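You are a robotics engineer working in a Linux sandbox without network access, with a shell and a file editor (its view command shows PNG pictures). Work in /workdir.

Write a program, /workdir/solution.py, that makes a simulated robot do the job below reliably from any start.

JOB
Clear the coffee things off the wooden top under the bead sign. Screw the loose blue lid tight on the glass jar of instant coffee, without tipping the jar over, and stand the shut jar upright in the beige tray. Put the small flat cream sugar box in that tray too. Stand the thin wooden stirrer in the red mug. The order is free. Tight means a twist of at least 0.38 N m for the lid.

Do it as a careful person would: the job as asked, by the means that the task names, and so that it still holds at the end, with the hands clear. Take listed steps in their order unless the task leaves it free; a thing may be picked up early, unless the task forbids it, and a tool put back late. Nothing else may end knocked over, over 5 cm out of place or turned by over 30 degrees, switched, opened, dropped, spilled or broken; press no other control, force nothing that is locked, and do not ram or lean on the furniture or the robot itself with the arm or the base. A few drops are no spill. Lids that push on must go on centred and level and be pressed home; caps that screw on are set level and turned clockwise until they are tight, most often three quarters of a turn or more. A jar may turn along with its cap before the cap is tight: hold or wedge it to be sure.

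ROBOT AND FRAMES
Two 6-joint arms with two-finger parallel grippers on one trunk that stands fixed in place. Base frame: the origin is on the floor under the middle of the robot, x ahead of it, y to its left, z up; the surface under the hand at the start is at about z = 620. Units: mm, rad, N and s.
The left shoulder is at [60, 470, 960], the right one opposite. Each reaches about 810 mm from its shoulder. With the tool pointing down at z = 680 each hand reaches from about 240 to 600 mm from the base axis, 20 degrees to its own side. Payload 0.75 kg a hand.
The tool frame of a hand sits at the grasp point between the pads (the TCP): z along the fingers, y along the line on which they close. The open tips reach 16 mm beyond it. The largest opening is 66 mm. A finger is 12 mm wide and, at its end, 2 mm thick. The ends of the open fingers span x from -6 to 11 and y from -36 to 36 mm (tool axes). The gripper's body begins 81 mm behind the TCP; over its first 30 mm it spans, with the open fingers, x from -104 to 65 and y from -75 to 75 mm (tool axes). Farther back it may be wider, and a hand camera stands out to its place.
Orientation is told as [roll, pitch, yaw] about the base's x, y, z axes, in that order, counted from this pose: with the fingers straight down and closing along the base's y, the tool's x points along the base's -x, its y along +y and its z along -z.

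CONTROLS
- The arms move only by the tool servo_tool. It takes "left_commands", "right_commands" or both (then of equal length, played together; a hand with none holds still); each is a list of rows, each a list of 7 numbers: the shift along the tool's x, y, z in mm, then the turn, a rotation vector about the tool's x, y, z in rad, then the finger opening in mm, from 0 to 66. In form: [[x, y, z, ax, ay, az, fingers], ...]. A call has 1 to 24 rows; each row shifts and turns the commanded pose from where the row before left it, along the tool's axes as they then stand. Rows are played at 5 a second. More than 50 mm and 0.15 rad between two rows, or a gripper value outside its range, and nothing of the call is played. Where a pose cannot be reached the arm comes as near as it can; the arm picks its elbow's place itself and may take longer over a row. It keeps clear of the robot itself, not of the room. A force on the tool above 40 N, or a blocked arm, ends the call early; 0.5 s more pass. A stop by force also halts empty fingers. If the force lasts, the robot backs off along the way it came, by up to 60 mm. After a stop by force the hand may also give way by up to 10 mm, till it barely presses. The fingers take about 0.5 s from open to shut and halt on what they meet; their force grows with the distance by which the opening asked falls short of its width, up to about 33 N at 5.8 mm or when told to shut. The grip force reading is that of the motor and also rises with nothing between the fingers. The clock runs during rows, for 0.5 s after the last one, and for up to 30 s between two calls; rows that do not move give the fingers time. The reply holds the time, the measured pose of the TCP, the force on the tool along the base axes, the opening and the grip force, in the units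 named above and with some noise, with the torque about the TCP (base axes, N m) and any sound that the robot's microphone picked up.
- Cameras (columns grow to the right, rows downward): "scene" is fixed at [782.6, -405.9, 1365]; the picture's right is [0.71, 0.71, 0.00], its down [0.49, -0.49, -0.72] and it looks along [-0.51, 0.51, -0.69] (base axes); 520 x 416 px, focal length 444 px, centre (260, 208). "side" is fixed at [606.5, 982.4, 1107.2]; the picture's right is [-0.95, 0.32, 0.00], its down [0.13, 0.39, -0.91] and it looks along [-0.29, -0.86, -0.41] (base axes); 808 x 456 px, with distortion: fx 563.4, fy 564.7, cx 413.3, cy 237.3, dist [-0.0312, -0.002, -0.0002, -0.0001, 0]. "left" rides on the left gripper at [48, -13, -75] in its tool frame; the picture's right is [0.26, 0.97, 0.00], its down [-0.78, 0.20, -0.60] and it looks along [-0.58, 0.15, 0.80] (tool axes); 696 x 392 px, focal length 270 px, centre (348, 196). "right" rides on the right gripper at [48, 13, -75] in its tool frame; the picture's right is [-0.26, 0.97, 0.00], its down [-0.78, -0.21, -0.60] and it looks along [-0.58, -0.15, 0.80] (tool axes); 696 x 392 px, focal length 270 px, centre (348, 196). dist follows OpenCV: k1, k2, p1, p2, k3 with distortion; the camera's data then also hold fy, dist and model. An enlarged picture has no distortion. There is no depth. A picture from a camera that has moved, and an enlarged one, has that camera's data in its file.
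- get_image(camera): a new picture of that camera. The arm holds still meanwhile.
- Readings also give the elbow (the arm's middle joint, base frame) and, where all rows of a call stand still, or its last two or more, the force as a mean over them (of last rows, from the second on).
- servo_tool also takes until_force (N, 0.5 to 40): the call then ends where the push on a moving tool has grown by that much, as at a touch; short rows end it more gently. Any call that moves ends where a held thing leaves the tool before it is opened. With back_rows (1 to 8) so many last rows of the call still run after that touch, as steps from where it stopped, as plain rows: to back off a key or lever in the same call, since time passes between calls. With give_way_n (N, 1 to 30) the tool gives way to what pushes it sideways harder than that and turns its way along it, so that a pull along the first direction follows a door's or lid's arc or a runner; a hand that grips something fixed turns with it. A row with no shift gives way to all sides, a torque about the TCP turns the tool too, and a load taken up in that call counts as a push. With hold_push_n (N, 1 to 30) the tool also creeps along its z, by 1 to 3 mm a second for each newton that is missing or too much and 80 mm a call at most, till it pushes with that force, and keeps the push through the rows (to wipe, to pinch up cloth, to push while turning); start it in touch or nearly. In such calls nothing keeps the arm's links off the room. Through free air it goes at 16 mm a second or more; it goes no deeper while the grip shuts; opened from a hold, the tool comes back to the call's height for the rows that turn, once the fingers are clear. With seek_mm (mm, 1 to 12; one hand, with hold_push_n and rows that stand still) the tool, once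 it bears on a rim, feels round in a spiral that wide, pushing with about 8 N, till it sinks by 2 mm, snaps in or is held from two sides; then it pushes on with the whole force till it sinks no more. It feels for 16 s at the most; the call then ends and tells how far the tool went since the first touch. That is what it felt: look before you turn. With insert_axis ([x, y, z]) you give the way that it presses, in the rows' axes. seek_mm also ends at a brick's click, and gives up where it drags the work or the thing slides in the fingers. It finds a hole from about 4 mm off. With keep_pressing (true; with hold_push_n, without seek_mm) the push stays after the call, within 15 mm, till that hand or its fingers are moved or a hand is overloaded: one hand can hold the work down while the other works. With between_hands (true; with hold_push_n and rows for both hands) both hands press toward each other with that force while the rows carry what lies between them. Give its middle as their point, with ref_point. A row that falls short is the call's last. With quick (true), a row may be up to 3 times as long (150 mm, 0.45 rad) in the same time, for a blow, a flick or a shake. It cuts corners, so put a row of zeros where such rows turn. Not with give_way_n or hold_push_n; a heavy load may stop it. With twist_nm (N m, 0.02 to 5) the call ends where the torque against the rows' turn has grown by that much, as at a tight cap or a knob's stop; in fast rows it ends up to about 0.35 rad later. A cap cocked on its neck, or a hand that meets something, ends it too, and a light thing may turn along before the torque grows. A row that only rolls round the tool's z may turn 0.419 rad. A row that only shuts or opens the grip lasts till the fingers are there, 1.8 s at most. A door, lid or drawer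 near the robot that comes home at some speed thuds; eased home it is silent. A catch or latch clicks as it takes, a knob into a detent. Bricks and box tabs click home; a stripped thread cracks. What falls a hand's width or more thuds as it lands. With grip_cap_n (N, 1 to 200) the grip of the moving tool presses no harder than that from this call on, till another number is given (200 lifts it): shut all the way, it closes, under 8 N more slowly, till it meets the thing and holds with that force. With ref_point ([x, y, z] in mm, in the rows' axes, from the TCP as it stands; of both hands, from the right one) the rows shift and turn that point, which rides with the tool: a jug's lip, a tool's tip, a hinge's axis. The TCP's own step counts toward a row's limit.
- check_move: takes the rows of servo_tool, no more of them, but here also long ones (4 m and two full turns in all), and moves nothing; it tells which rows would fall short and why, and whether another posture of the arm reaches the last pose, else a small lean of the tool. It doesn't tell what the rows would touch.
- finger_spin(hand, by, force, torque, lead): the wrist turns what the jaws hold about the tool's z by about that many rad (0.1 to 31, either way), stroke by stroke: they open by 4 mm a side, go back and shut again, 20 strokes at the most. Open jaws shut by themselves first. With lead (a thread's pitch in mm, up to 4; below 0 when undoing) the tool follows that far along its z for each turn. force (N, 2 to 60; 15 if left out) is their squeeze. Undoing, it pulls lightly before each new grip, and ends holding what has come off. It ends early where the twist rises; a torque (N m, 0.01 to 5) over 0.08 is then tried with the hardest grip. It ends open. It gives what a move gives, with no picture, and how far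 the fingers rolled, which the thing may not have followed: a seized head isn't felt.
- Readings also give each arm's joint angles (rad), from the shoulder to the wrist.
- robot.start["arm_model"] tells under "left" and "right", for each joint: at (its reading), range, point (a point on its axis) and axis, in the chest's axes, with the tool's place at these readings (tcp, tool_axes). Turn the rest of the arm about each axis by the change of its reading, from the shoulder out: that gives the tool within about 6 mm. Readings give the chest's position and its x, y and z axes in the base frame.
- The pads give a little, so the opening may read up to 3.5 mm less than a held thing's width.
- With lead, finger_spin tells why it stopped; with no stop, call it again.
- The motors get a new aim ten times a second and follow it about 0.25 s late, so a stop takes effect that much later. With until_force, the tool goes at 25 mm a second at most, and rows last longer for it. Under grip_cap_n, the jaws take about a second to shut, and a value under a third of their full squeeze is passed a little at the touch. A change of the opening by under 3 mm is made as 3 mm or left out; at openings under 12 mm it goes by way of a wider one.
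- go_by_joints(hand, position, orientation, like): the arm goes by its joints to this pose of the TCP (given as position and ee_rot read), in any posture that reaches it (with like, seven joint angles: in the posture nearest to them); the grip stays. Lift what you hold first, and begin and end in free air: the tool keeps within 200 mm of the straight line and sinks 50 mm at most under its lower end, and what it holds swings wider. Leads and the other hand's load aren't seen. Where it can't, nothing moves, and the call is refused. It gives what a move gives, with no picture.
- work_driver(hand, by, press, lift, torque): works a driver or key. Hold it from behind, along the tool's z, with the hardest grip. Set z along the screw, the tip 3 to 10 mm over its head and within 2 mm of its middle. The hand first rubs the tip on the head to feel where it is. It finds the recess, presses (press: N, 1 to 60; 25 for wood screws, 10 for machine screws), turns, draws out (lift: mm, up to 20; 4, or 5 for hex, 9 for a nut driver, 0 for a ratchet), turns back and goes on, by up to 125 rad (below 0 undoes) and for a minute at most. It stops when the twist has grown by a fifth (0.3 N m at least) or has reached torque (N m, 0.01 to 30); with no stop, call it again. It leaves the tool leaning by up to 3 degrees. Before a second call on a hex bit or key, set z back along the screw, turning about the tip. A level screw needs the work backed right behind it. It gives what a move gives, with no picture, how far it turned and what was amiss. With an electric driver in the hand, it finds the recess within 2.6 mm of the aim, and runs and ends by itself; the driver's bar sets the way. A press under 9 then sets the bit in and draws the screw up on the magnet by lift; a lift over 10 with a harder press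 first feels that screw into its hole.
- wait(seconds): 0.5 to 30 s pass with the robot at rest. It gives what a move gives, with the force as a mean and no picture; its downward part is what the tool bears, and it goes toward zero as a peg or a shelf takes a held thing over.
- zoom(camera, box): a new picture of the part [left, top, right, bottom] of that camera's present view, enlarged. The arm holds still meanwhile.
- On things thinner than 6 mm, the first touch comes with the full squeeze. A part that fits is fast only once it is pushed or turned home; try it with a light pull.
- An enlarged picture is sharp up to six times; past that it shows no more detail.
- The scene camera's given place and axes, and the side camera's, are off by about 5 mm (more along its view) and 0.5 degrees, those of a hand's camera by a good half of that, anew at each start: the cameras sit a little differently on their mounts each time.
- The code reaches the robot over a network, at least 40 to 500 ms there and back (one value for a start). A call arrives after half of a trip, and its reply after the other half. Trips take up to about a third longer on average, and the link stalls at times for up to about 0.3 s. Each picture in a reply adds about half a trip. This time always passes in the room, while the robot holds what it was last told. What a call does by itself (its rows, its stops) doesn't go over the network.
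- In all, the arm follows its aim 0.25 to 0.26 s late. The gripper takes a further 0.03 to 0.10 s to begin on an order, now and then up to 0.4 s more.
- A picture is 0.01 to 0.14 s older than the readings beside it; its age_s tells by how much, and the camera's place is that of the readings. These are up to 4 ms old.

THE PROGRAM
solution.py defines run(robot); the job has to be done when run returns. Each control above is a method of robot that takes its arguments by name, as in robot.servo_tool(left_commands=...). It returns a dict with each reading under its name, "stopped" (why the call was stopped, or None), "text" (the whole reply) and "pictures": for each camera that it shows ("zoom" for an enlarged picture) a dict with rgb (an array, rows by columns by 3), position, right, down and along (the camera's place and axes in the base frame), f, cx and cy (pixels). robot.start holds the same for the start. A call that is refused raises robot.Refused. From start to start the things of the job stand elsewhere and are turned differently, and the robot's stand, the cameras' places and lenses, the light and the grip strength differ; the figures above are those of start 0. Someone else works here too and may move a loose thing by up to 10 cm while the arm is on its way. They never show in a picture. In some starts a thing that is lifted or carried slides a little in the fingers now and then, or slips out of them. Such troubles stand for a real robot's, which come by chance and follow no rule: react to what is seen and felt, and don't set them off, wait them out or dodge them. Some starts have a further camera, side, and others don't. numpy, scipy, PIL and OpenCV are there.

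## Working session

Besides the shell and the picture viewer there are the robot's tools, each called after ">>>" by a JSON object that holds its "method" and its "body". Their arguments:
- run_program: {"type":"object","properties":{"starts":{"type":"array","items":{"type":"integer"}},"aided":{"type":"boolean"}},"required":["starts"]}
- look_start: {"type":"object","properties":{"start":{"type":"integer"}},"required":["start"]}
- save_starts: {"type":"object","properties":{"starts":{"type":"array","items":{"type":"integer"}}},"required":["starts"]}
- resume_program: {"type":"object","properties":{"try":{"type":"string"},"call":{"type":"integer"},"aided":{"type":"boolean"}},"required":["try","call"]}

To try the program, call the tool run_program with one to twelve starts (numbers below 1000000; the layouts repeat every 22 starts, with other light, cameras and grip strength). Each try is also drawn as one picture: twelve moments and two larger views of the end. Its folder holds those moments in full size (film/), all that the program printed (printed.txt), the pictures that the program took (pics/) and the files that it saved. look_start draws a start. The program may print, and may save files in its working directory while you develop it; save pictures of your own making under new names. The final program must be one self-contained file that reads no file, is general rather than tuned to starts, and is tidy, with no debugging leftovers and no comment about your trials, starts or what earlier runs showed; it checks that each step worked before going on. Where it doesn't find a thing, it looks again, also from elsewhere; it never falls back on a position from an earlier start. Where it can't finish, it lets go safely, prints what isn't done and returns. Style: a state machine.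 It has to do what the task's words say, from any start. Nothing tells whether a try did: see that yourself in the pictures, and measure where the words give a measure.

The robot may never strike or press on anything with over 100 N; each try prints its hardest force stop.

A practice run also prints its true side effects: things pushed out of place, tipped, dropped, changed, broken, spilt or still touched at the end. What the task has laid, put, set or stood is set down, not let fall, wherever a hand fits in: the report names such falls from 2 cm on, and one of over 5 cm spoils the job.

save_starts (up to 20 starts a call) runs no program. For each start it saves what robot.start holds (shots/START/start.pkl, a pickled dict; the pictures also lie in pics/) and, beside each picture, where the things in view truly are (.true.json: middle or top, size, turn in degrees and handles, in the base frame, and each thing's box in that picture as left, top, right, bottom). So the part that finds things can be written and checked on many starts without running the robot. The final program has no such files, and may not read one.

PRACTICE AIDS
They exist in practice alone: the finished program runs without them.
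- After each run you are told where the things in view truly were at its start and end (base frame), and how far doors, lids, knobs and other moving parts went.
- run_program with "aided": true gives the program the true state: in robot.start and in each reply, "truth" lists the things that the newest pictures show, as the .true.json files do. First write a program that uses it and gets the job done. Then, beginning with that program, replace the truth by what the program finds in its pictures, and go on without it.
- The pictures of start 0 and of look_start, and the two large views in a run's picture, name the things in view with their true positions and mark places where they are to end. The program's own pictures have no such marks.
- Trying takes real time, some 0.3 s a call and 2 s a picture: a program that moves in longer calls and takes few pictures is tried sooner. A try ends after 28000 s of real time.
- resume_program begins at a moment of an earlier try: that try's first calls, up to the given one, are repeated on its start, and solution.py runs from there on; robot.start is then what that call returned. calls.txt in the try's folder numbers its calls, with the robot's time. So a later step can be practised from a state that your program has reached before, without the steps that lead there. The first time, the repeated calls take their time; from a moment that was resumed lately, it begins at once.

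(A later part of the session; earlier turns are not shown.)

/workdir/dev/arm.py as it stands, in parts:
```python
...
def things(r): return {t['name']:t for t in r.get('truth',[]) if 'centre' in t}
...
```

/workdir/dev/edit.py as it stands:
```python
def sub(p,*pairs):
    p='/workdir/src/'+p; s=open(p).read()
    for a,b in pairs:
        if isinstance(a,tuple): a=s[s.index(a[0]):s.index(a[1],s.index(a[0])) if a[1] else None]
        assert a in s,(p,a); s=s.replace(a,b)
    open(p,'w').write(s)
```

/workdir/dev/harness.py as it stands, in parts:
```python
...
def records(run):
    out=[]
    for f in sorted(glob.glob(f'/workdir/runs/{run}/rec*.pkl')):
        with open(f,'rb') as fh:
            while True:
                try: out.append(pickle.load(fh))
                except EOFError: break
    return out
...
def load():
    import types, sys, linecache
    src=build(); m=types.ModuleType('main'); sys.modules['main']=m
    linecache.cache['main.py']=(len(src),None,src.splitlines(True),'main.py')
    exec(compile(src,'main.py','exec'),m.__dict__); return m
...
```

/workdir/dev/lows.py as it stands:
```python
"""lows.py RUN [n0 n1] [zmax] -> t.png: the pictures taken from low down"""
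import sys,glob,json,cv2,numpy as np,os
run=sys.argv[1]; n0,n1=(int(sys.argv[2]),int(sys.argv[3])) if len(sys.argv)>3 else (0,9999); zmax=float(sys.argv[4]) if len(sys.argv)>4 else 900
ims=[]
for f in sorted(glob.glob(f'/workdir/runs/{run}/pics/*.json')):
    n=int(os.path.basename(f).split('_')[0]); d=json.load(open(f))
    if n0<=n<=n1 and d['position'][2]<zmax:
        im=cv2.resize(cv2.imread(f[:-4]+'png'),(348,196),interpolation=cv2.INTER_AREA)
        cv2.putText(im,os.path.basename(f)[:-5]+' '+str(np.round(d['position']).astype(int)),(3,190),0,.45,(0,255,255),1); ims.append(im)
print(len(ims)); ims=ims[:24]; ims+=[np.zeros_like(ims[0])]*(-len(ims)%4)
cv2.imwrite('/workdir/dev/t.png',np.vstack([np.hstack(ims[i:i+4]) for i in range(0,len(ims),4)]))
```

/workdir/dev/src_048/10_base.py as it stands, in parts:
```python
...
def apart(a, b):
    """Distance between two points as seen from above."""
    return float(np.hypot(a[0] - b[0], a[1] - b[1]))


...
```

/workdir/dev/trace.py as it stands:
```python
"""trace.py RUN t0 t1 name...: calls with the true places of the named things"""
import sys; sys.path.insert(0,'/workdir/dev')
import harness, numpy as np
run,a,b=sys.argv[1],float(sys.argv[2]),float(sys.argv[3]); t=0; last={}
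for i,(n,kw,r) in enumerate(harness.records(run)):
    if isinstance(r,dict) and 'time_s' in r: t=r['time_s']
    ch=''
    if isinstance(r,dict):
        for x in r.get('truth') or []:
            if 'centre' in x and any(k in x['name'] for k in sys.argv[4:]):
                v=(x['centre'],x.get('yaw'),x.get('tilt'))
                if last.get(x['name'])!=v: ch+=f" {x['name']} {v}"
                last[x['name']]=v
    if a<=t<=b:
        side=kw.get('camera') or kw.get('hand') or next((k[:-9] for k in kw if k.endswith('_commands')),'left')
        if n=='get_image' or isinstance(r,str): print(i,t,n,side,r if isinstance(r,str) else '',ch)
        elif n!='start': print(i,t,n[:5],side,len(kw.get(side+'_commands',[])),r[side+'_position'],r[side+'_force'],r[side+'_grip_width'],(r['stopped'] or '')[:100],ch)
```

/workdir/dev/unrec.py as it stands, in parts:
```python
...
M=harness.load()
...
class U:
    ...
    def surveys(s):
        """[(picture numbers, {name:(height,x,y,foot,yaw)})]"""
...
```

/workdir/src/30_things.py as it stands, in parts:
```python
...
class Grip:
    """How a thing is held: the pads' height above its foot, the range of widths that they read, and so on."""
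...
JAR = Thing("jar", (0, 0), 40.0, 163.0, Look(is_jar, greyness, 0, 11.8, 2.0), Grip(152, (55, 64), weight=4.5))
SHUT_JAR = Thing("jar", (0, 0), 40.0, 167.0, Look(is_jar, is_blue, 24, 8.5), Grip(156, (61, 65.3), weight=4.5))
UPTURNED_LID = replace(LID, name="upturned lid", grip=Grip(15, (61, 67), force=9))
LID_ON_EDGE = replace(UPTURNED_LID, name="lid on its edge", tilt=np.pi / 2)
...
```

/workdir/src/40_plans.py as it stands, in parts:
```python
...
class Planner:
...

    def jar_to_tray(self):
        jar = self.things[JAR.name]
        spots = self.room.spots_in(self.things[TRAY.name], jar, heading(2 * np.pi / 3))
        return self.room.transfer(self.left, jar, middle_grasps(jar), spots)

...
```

>>> {"method": "resume_program", "body": {"try": "050_start50", "call": 194, "aided": true}}

```text
start 50: the program ran to its end; ended at 559 s after 243 calls; force stops 0; side effects: none; picture: runs/056_start50/film.png
truly, at the start (base frame, mm): coffee jar middle [373.0, 69.0, 701.0], turned 120.0 degrees; wooden stirrer middle [443.0, -253.0, 622.0], turned -151.0 degrees; staff mug0 top [523.0, -54.0, 626.0], turned -56.0 degrees; finished work tray top [461.0, 395.0, 622.0], turned -115.0 degrees; sugar box middle [485.0, 128.0, 626.0], turned 1.0 degrees; lid middle [310.0, -40.0, 633.0], turned -90.0 degrees; mug middle [533.0, -70.0, 668.0], turned -56.0 degrees; finished work tray middle [461.0, 395.0, 640.0], turned -115.0 degrees; star charm middle [785.0, 265.0, 853.0], turned 148.0 degrees; button middle [787.0, 327.0, 853.0], turned -105.0 degrees; star charm middle [787.0, 229.0, 853.0], turned -88.0 degrees; button middle [787.0, 361.0, 853.0], turned 131.0 degrees; round bead middle [787.0, 167.0, 860.0], turned 165.0 degrees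; round bead middle [787.0, 424.0, 860.0], turned -122.0 degrees; round bead middle [787.0, 133.0, 860.0], turned -71.0 degrees; round bead middle [787.0, 327.0, 787.0], turned -173.0 degrees
truly, at the end (base frame, mm): coffee jar middle [383.0, 117.0, 701.0], turned 124.0 degrees; wooden stirrer middle [450.0, -252.0, 622.0], turned -153.0 degrees; staff mug0 top [523.0, -54.0, 626.0], turned -56.0 degrees; finished work tray top [461.0, 395.0, 622.0], turned -115.0 degrees; sugar box middle [438.0, 346.0, 630.0], turned -66.0 degrees; mug middle [533.0, -70.0, 668.0], turned -56.0 degrees; lid middle [351.0, -45.0, 633.0], turned -20.0 degrees; finished work tray middle [461.0, 395.0, 640.0], turned -115.0 degrees; star charm middle [787.0, 229.0, 853.0], turned -88.0 degrees; round bead middle [787.0, 133.0, 860.0], turned -71.0 degrees; letter R bead middle [786.0, -6.0, 859.0], turned -62.0 degrees; button middle [787.0, 327.0, 853.0], turned -105.0 degrees; button middle [787.0, 230.0, 780.0], turned -156.0 degrees; star charm middle [785.0, 132.0, 780.0], turned -139.0 degrees; top plan chest drawer middle [509.0, 80.0, 532.0], slid to 0.0 (shut 0.0, open 613.0); button middle [787.0, 361.0, 853.0], turned 131.0 degrees
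truly, parts that move: capsule machine crank turns from 0 (shut) to 1110 (open) degrees: 0 at the start, 0 to 0 on the way, 0 at the end; top third small parts cabinet drawer slides from 0 (shut) to 125 (open) mm: 0 at the start, 0 to 0 on the way, 0 at the end; second top third small parts cabinet drawer slides from 0 (shut) to 125 (open) mm: 0 at the start, 0 to 0 on the way, 0 at the end; top plan chest drawer slides from 0 (shut) to 613 (open) mm: 0 at the start, 0 to 0 on the way, 0 at the end; second top second small parts cabinet drawer slides from 0 (shut) to 125 (open) mm: 0 at the start, 0 to 0 on the way, 0 at the end; second second second small parts cabinet drawer slides from 0 (shut) to 125 (open) mm: 0 at the start, 0 to 0 on the way, 0 at the end; second second third small parts cabinet drawer slides from 0 (shut) to 125 (open) mm: 0 at the start, 0 to 0 on the way, 0 at the end; second top right small parts cabinet drawer slides from 0 (shut) to 125 (open) mm: 0 at the start, 0 to 0 on the way, 0 at the end
TRUE {'name': 'lid', 'centre': [351.0, -45.0, 633.0], 'size': [66.0, 65.0, 26.0], 'yaw': -20.0, 'tilt': 0, 'foot_top_z': [620.0, 646.0]}
```

```bash
cd /workdir; cp dev/solution_050.py solution.py; grep -v "^   [tmjsw][a-z ]* 62[04] score\|in mug\|lid on jar\|lifted\|at grasp" runs/056_start50/log.txt | sed 's/watch [a-z]* \[[^]]*\]//g; s/   */ /g' | cut -c1-170
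```

```text
 lid score 0.85 quality [0.95] [ 444.7 -244.8 620. ] 0.0 0.0
 hollow [0.29 0.57 0.97]
 look upturned lid q 0.72 d [2.4 1.6 0. ] yaw 0.000
 look upturned lid q 0.56 d [ 2.4 -0.3 0. ] yaw 0.000
 width 65.0 6.7
 set down [-0.36 0.1 -0.07 -0.01 -0. ] [ -8.5 -14.8 8.8]
 JAMMED
 lid score 0.82 quality [1.] [325.2 -31.3 620. ] 0.0 0.0
 hollow [0.95 0.93 0.68]
STEP 329.1 lid_over 24.0 Rolling [325.24 -31.31 635. 0. -1.52] right upturned lid 40 [380. -25. 634.5 1. 0.38]
 look upturned lid q 0.87 d [ 0.3 -1.6 0. ] yaw 0.000
 look upturned lid q 0.85 d [-0.3 0. 0. ] yaw 0.000
 width 63.7 9.0
 PART [389. -10.7 653.4 0.9 -0. ] 63.7 [398.0, -4.0, 651.0] -92.0 137 [ 2.7 16.1 -10.5]
 JAMMED
 JAMMED
 lid score 0.82 quality [0.94] [391.8 -37.5 620. ] 0.0 0.0
 hollow [0.82 0.4 0.75]
TRUE {'name': 'lid', 'centre': [397.0, -35.0, 633.0], 'size': [66.0, 65.0, 26.0], 'yaw': -108.0, 'tilt': 180, 'foot_top_z': [620.0, 646.0]}
STEP 417.9 lid_over 24.0 Rolling [391.76 -37.47 635. 1. 0.76] right upturned lid 40 [350. -40. 634.5 0. 1.14]
 look upturned lid q 0.80 d [-0.7 2. 0. ] yaw 0.000
 look upturned lid q 0.56 d [ 0.5 -5.3 0. ] yaw 0.000
 width 64.0 9.0
 WHOLE [350.2 -28.8 645.4 -0. 1.1] 63.7 [357.0, -27.0, 653.0] -149.0 90 [-10.7 -22.7 20.6]
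 JAMMED
 lid score 0.56 quality [0.27 0.98 0.53 0.77 1. 1. 1. ] [349.4 -42.1 652.5] 1.5707963267948966 2.082477238475808
 hollow [0.54]
 hollow [0.1]
TRUE {'name': 'lid', 'centre': [350.0, -29.0, 653.0], 'size': [66.0, 65.0, 26.0], 'yaw': -151.0, 'tilt': 90, 'foot_top_z': [607.0, 699.0]}
STEP 494.9 lid_over 24.0 Rolling [342.03 -29. 652.5 0. -2.06] right lid on its edge 40 [335. -25. 634.5 0.35 0.76]
 look lid on its edge q 1.00 d [-0.2 -0.9 0. ] yaw -0.007
 look lid on its edge q 0.98 d [-0.7 -0.7 0. ] yaw 0.000
 width 65.3 7.4
 WHOLE [340.8 -39.1 634.4 0.3 0.8] 64.7 [349.0, -38.0, 641.0] -29.0 15 [3.8 2.4 4.9]
 JAMMED
 lid score 0.87 quality [1.] [345.2 -48.1 620. ] 0.0 0.0
 hollow [0.08 0.08 0.09 0.07]
TRUE {'name': 'lid', 'centre': [351.0, -45.0, 633.0], 'size': [66.0, 65.0, 26.0], 'yaw': -20.0, 'tilt': 0, 'foot_top_z': [620.0, 646.0]}
```

```bash
cd /workdir; python3 - <<'E'
import sys; sys.path.insert(0,'dev')
from edit import sub
sub('30_things.py',("Grip(15, (61, 67), force=9)","Grip(18, (61, 67), force=7)"))
E
cd dev; python3 - <<'E'
from unrec import *
for run in open('/tmp/l').read().split():
    S=pickle.load(open(f'/workdir/runs/{run}/surveys.pkl','rb')); o=[]
    P=[np.array(T['sugar box'][1:4]) for g,T in S if 'sugar box' in T]
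    P=[P[0]]+[b for a,b in zip(P,P[1:]) if np.abs(a-b).max()>8]
    print(run[4:],' '.join('(%.0f,%.0f L%.0f R%.0f)'%(p[0],p[1],M.apart(p,(60,470)),M.apart(p,(60,-470))) for p in P if p[2]<622))
E
grep -h "Setback" ../runs/044_*/log.txt | cut -c1-90 | sed 's/.*Setback/Setback/' | sort | uniq -c | sort -rn | head
```

```text
start12 (408,41 L552 R618)
start13 (564,124 L612 R779)
start14 (545,156 L578 R792)
start16 (458,53 L577 R657)
start17 (488,44 L604 R669)
start18 (464,40 L590 R651)
start19 (509,77 L597 R708)
start2 (520,97 L592 R730)
start20 (450,107 L532 R696)
start21 (454,-54 L655 R573) (350,38 L520 R584)
start44 (617,190 L624 R864)
start45 (441,-7 L610 R600) (477,-26 L648 R609) (474,-50 L665 R590) (462,-55 L661 R578) (350,32 L525 R580)
start47 (410,104 L506 R672) (376,191 L422 R733)
start48 (490,-56 L679 R596) (348,78 L486 R619) (281,99 L432 R610)
start49 (506,50 L612 R685)
start50 (479,125 L543 R728) (438,195 L468 R765)
start51 (554,123 L604 R772)
start52 (609,184 L619 R854)
start53 (440,3 L602 R607)
start54 (543,-114 L758 R600) (350,78 L487 R620) (292,90 L445 R607)
start55 (593,-172 L834 R611) (395,56 L532 R624)
start59 (604,160 L626 R833) (348,107 L463 R645)
      6 Setback: the left arm was stopped: stopped in row 2 (left hand): the force on the tool pas
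      6 Setback: the jar has been moved.
      2 Setback: the right arm was stopped: stopped in row 12 (right hand): the force on the tool 
      2 Setback: the right arm was stopped: stopped in row 11 (right hand): the force on the tool 
      2 Setback: the lid does not get tight.
      2 Setback: go_by_joints was refused: it found no way there; nothing moved.
      1 Setback: tightening was stopped: stopped in row 11 (left hand): the held thing left the to
      1 Setback: the sugar box is not where it was expected.
      1 Setback: the stirrer is not where it was expected.
      1 Setback: the stirrer has been moved.
```

```bash
cd /workdir; grep -n "STEP\|Setback" runs/044_start15/log.txt | sed 's/watch [a-z]* \[[^]]*\]//g' | cut -c1-170 | tail -6; python3 dev/trace.py 044_start15 0 9999 sugar | grep sugar | cut -c1-150 | head; rm -f dev/t.png; python3 dev/lows.py 050_start45 425 610 800
```

```text
9:STEP 53.5 lid_to_jar 24.0 Transfer [351. 172. 772.   0.   0.] left jar 18 [410. 110. 772.   0.   0.]
23:STEP 107.6 lid_to_jar 24.0 Transfer [319.39  59.21 634.5    0.5    0.38] right lid 18 [305.    35.   634.5    0.5    0.38]
37:STEP 161.1 lid_to_jar 24.0 Capping [303.52  38.56 634.5    0.     0.76]
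63:STEP 264.0 lid_to_jar 24.0 Tightening [405.3  107.52 776.     0.     1.09]
91:STEP 376.1 jar_to_tray 24.0 Transfer [404.41 107.81 776.     0.     0.  ] left jar 58 [483.55 431.61 780.     0.     0.  ]
104:STEP 430.6 stirrer_to_mug 12.0 Transfer [ 364.26 -177.95  626.5    -0.35   -0.84] right stirrer 300 [530.81  66.48 746.15   1.1   -0.38]
9
```

View /workdir/dev/t.png

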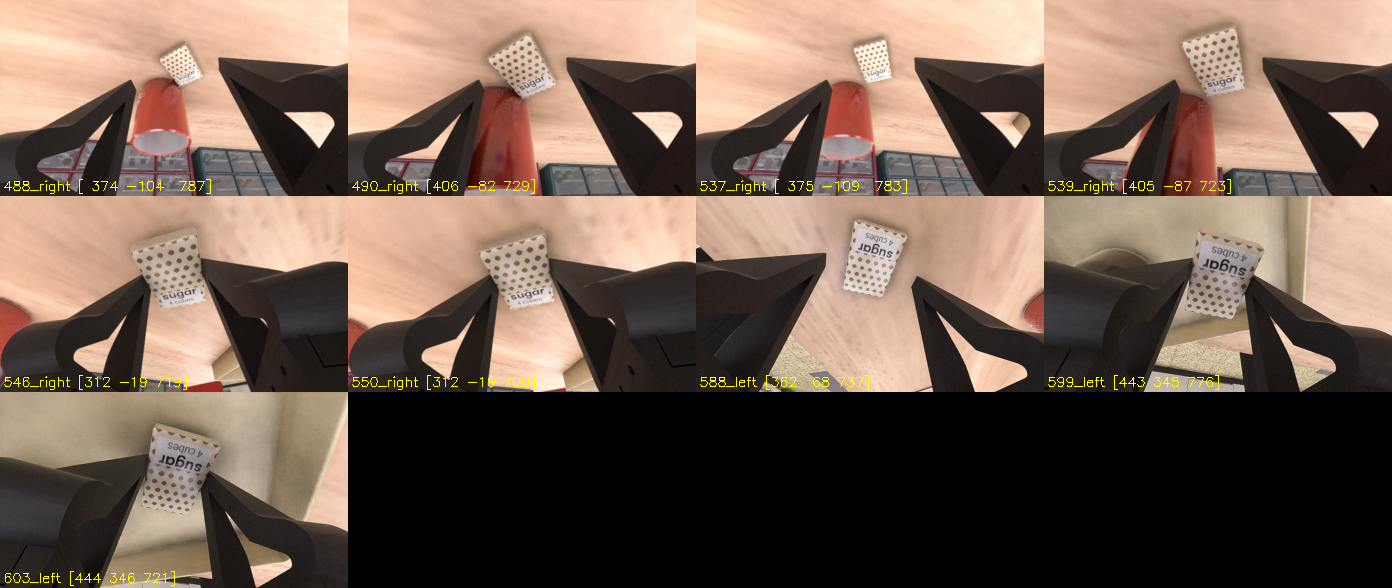

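```bash
cd /workdir; python3 - <<'E'
import pickle,numpy as np
for g,T in pickle.load(open('runs/050_start45/surveys.pkl','rb')): print(g[0],len(g),' '.join(f"{k.split()[-1][:3]}({v[1]:.0f},{v[2]:.0f},{v[3]:.0f})" for k,v in T.items() if k not in('handle','tray','stirrer')))
E
rm -f dev/t.png; python3 dev/lows.py 050_start45 160 425 930
```

```text
5 16 mug(542,-65,620) jar(306,94,620) lid(306,-39,620) box(441,-7,620)
80 8 mug(542,-66,620) jar(348,102,620) lid(306,-39,620) box(441,-7,620)
138 8 mug(542,-66,620) jar(378,113,620) lid(306,-39,620) box(441,-7,620)
190 8 mug(542,-66,620) jar(378,113,620) lid(303,7,620) box(441,-7,620)
253 8 mug(542,-66,620) jar(375,119,620) box(441,-7,620)
319 8 mug(542,-66,620) jar(375,114,620) box(441,-7,620)
364 8 mug(542,-66,620) jar(399,-17,620) box(477,-26,620)
414 8 mug(542,-66,620) jar(363,-12,620) box(474,-50,620)
464 8 mug(542,-66,620) jar(318,428,624) box(474,-50,620)
513 8 mug(547,-70,620) jar(319,428,624) box(462,-55,620)
562 8 mug(547,-70,620) jar(319,429,624) box(350,32,620)
615 8 mug(547,-70,620) jar(318,429,624) box(392,343,624)
666 8 mug(547,-70,620) jar(319,428,624) box(393,343,624)
17
```

View /workdir/dev/t.png

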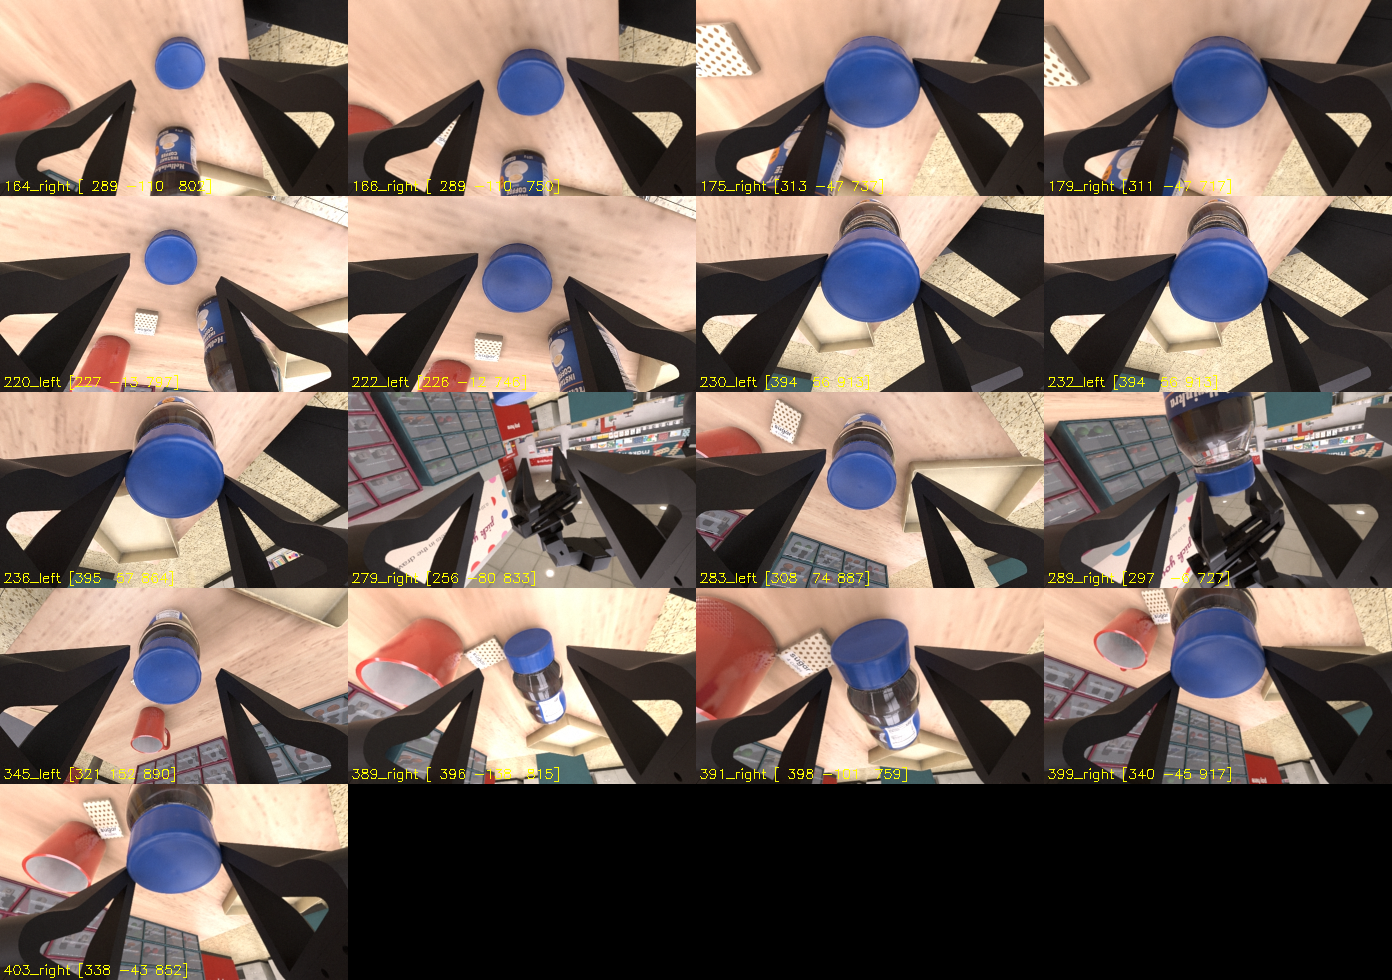

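```bash
cd /workdir
python3 - <<'E'
import sys; sys.path.insert(0,'dev')
import harness, glob, os
for d in sorted(glob.glob('runs/04[3-8]_start*')):
    run=os.path.basename(d)
    if not os.path.exists(d+'/log.txt') or 'left the tool' not in open(d+'/log.txt').read(): continue
    R=harness.records(run)
    for i,(n,kw,r) in enumerate(R):
        if isinstance(r,dict) and 'left the tool' in (r.get('stopped') or ''):
            s='left' if 'left hand' in r['stopped'] else 'right'
            print(run,i,r['stopped'][:18],len(kw.get(s+'_commands',[])),[(x[2][s+'_position'],x[2][s+'_grip_width']) for x in R[i-1:i+2] if isinstance(x[2],dict) and s+'_position' in x[2]])
E
```

```text
043_start3 86 stopped in row 8 ( 14 [([437.0, 32.2, 725.0], 60.6), ([494.2, 161.5, 723.3], 34.1), ([498.0, 160.0, 735.4], 14.0)]
044_start3 94 stopped in row 3 ( 3 [([302.6, 71.1, 785.8], 58.2), ([305.8, 66.4, 808.7], 0.0), ([305.8, 66.5, 808.6], 0.0)]
044_start6 416 stopped in row 7 ( 12 [([492.8, -222.4, 637.6], 9.2), ([491.7, -224.6, 791.3], 0.0), ([491.7, -224.6, 791.3], 0.0)]
044_start7 325 stopped in row 11  24 [([383.1, 106.1, 803.9], 48.5), ([382.8, 104.2, 806.5], 0.0), ([385.6, 104.8, 807.2], 0.0)]
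044_start8 356 stopped (left hand 0 [([385.0, 97.5, 804.1], 63.4), ([386.8, 96.8, 810.2], 13.4), ([386.8, 96.3, 810.6], 11.8)]
044_start8 528 stopped in row 3 ( 0 [([380.2, 90.3, 788.0], 39.0), ([379.9, 89.2, 789.4], 0.0), ([379.6, 89.2, 789.3], 0.0)]
044_start9 826 stopped in row 6 ( 8 [([309.7, 28.2, 636.9], 41.0), ([311.4, 27.1, 766.5], 21.5)]
048_start12 117 stopped in row 4 ( 4 [([442.1, 142.1, 796.8], 57.8), ([387.2, 94.0, 807.1], 0.0), ([387.2, 94.1, 807.1], 0.0)]
048_start14 367 stopped in row 10  15 [([372.9, 88.7, 843.7], 63.3), ([352.7, 266.3, 847.5], 0.0), ([352.6, 266.3, 847.5], 0.0)]
048_start18 265 stopped in row 6 ( 8 [([377.5, 117.3, 786.7], 64.0), ([379.8, 113.8, 828.0], 0.0), ([379.8, 113.9, 827.9], 0.0)]
```

```bash
cd /workdir; python3 - <<'E'
import sys; sys.path.insert(0,'dev')
from edit import sub
sub('40_plans.py',
('''    def jar_to_tray(self):
        jar = self.things[JAR.name]
''','''    def jar_to_tray(self):
        """Holds the jar deep, so that its lid stays between the fingers should it slide down on the tray's wall."""
        jar = replace(self.things[JAR.name], grip=replace(SHUT_JAR.grip, height=143))
'''))
E
python3 dev/trace.py 048_start14 330 420 "coffee jar" | cut -c1-170 | tail -32; grep STEP runs/048_start14/log.txt | cut -c1-150
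```

```text
248 370.1 get_image right  
249 370.1 get_image left  
250 372.9 servo left 3 [387.2, 98.6, 814.5] [-13.2, 11.5, 2.1] 63.3  
251 374.1 servo left 2 [388.7, 98.7, 817.1] [-1.5, -0.7, -9.0] 63.3  
252 375.2 servo left 2 [389.4, 97.6, 819.0] [6.6, -4.7, -6.5] 63.3  
253 379.4 servo left 17 [373.0, 87.1, 799.3] [-5.6, 7.3, 4.4] 63.3   coffee jar ([378.0, 94.0, 702.0], 100.0, 1)
254 381.4 servo left 6 [376.3, 90.6, 787.5] [-0.7, 1.3, 6.0] 63.3   coffee jar ([379.0, 97.0, 702.0], 100.0, 0)
255 381.4 get_image left  
256 381.4 get_image right  
257 383.7 servo left 3 [376.4, 90.8, 787.1] [2.8, -3.4, 20.7] 63.3  
258 389.3 servo left 24 [375.8, 94.5, 785.4] [-0.4, 0.6, 20.6] 63.3   coffee jar ([379.0, 97.0, 701.0], 98.0, 0)
259 393.4 servo left 16 [375.8, 92.3, 784.2] [-9.5, 11.0, 20.6] 63.3   coffee jar ([376.0, 96.0, 702.0], 85.0, 0)
260 394.6 servo left 2 [376.1, 92.3, 784.5] [-8.9, 10.4, 7.7] 63.3   coffee jar ([377.0, 96.0, 702.0], 85.0, 0)
261 395.9 servo left 3 [375.6, 93.0, 782.0] [-6.5, 7.5, 3.2] 66.0   coffee jar ([376.0, 96.0, 701.0], 85.0, 0)
262 397.5 servo left 4 [374.4, 92.5, 824.7] [-0.4, 0.0, -7.6] 66.0  
263 398.7 servo left 2 [374.9, 92.4, 890.4] [1.2, -0.2, -8.3] 66.0  
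264 400.2 go_by left 0 [385.2, 282.5, 946.5] [13.7, -4.8, -0.2] 66.0  
265 401.8 go_by left 0 [306.3, 401.3, 966.9] [11.2, 0.9, 1.8] 66.0  
266 404.2 go_by left 0 [339.4, 294.0, 976.6] [-11.3, 5.7, -3.8] 66.0  
267 405.4 servo left 2 [341.7, 292.3, 983.5] [3.5, -1.0, -6.0] 66.0  
268 407.8 go_by right 0 [335.4, -228.6, 976.1] [-13.8, -9.8, -5.2] 66.0  
269 409.0 servo right 2 [336.6, -225.9, 979.2] [-0.6, -1.6, -10.0] 66.0  
270 409.0 get_image left  
271 409.0 get_image right  
272 411.8 servo left 6 [298.9, 203.6, 1001.2] [-9.1, 8.9, -4.1] 66.0  
273 413.8 servo right 6 [295.2, -136.3, 1003.3] [-12.8, -14.0, -6.6] 66.0  
274 413.8 get_image left  
275 413.8 get_image right  
276 416.9 servo left 7 [450.0, 231.9, 959.4] [-16.5, 8.6, -4.1] 66.0  
277 419.1 servo right 7 [448.0, -169.2, 962.2] [-20.8, -14.6, -6.2] 66.0  
278 419.1 get_image left  
279 419.1 get_image right  
STEP 63.7 box_to_tray 24.0 Transfer [545.04 155.65 629.5    0.2    0.02] left sugar box 85 [314.12 281.38 633.5    0.2   -1.14]
STEP 134.5 lid_to_jar 24.0 Transfer [307.67  67.6  772.     0.     0.  ] left jar 18 [380.  95. 772.   0.   0.]
STEP 202.2 lid_to_jar 24.0 Transfer [309.87 -37.08 634.5    0.2    0.38] left lid 190 [485.   155.   634.5    0.2   -1.14]
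STEP 274.0 lid_to_jar 24.0 Transfer [483.05 152.04 634.5    0.35  -0.76] left lid 18 [485.   170.   634.5    0.35  -1.14]
STEP 337.8 lid_to_jar 24.0 Capping [485.31 168.48 634.5    0.    -1.14]
STEP 436.7 lid_to_jar 24.0 Tightening [375.04 100.3  776.     0.     1.27]
STEP 542.4 jar_to_tray 24.0 Transfer [373.26  99.07 776.     0.     0.  ] left jar 58 [334.28 391.14 780.     0.     0.  ]
STEP 637.0 stirrer_to_mug 24.0 Transfer [ 361.82 -171.48  626.5    -0.35   -1.4 ] right stirrer 300 [460.89 -58.31 746.15   1.1    0.  ]
```

```bash
cd /workdir && wc -l src/*.py && ls dev runs | head -120
```

```text
  342 src/10_base.py
  171 src/20_camera.py
  366 src/30_things.py
  335 src/40_plans.py
  296 src/50_skills.py
  162 src/60_job.py
 1672 total
dev:
__pycache__
arm.py
build.py
calib.py
calls.py
close.py
colours.py
e_jam.py
e_jump.py
e_pivot.py
e_roll.py
e_wedge.py
e_wedge2.py
edit.py
exp.py
exp2.py
fit.py
fit2.py
fmt.sh
harness.py
last.sh
layouts.py
lib.py
log.sh
lows.py
m0.txt
m1.txt
m2.txt
m3.txt
m_scene0.png
m_scene1.png
mont.py
plot.py
rec.py
sfm.py
solution_050.py
src_048
survey.py
surveys.py
t.png
t0.png
t1.png
t1.py
t_box.py
t_bright.py
t_cal4.py
t_close2.py
t_cmd.py
t_expo.py
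t_fall.py
t_fit.py
t_flip.py
t_force.py
t_hold.py
t_look.py
t_look2.py
t_margin.py
t_mover.py
t_mug.py
t_ov.py
t_plan.py
t_prior.py
t_prior2.py
t_prior3.py
t_prof.py
t_rec.py
t_rim.py
t_rim2.py
t_spot.py
t_straw.py
t_tight.py
t_tint.py
t_tips.py
t_tray.py
t_up.py
t_wood.py
t_x.py
test_find.py
trace.py
truth.py
unrec.py

runs:
003_start0
004_start0
005_start0
005_start1
006_start1
006_start2
007_start1
008_start1
009_start0
009_start1
009_start17
010_start1
011_start1
011_start4
012_start1
013_start1
014_start0
015_start0
016_start0
017_start0
018_start0
019_start0
020_start0
021_start0
022_start0
023_start0
024_start0
025_start0
026_start0
027_start0
028_start0
029_start0
030_start0
031_start0
032_start0
033_start0
```

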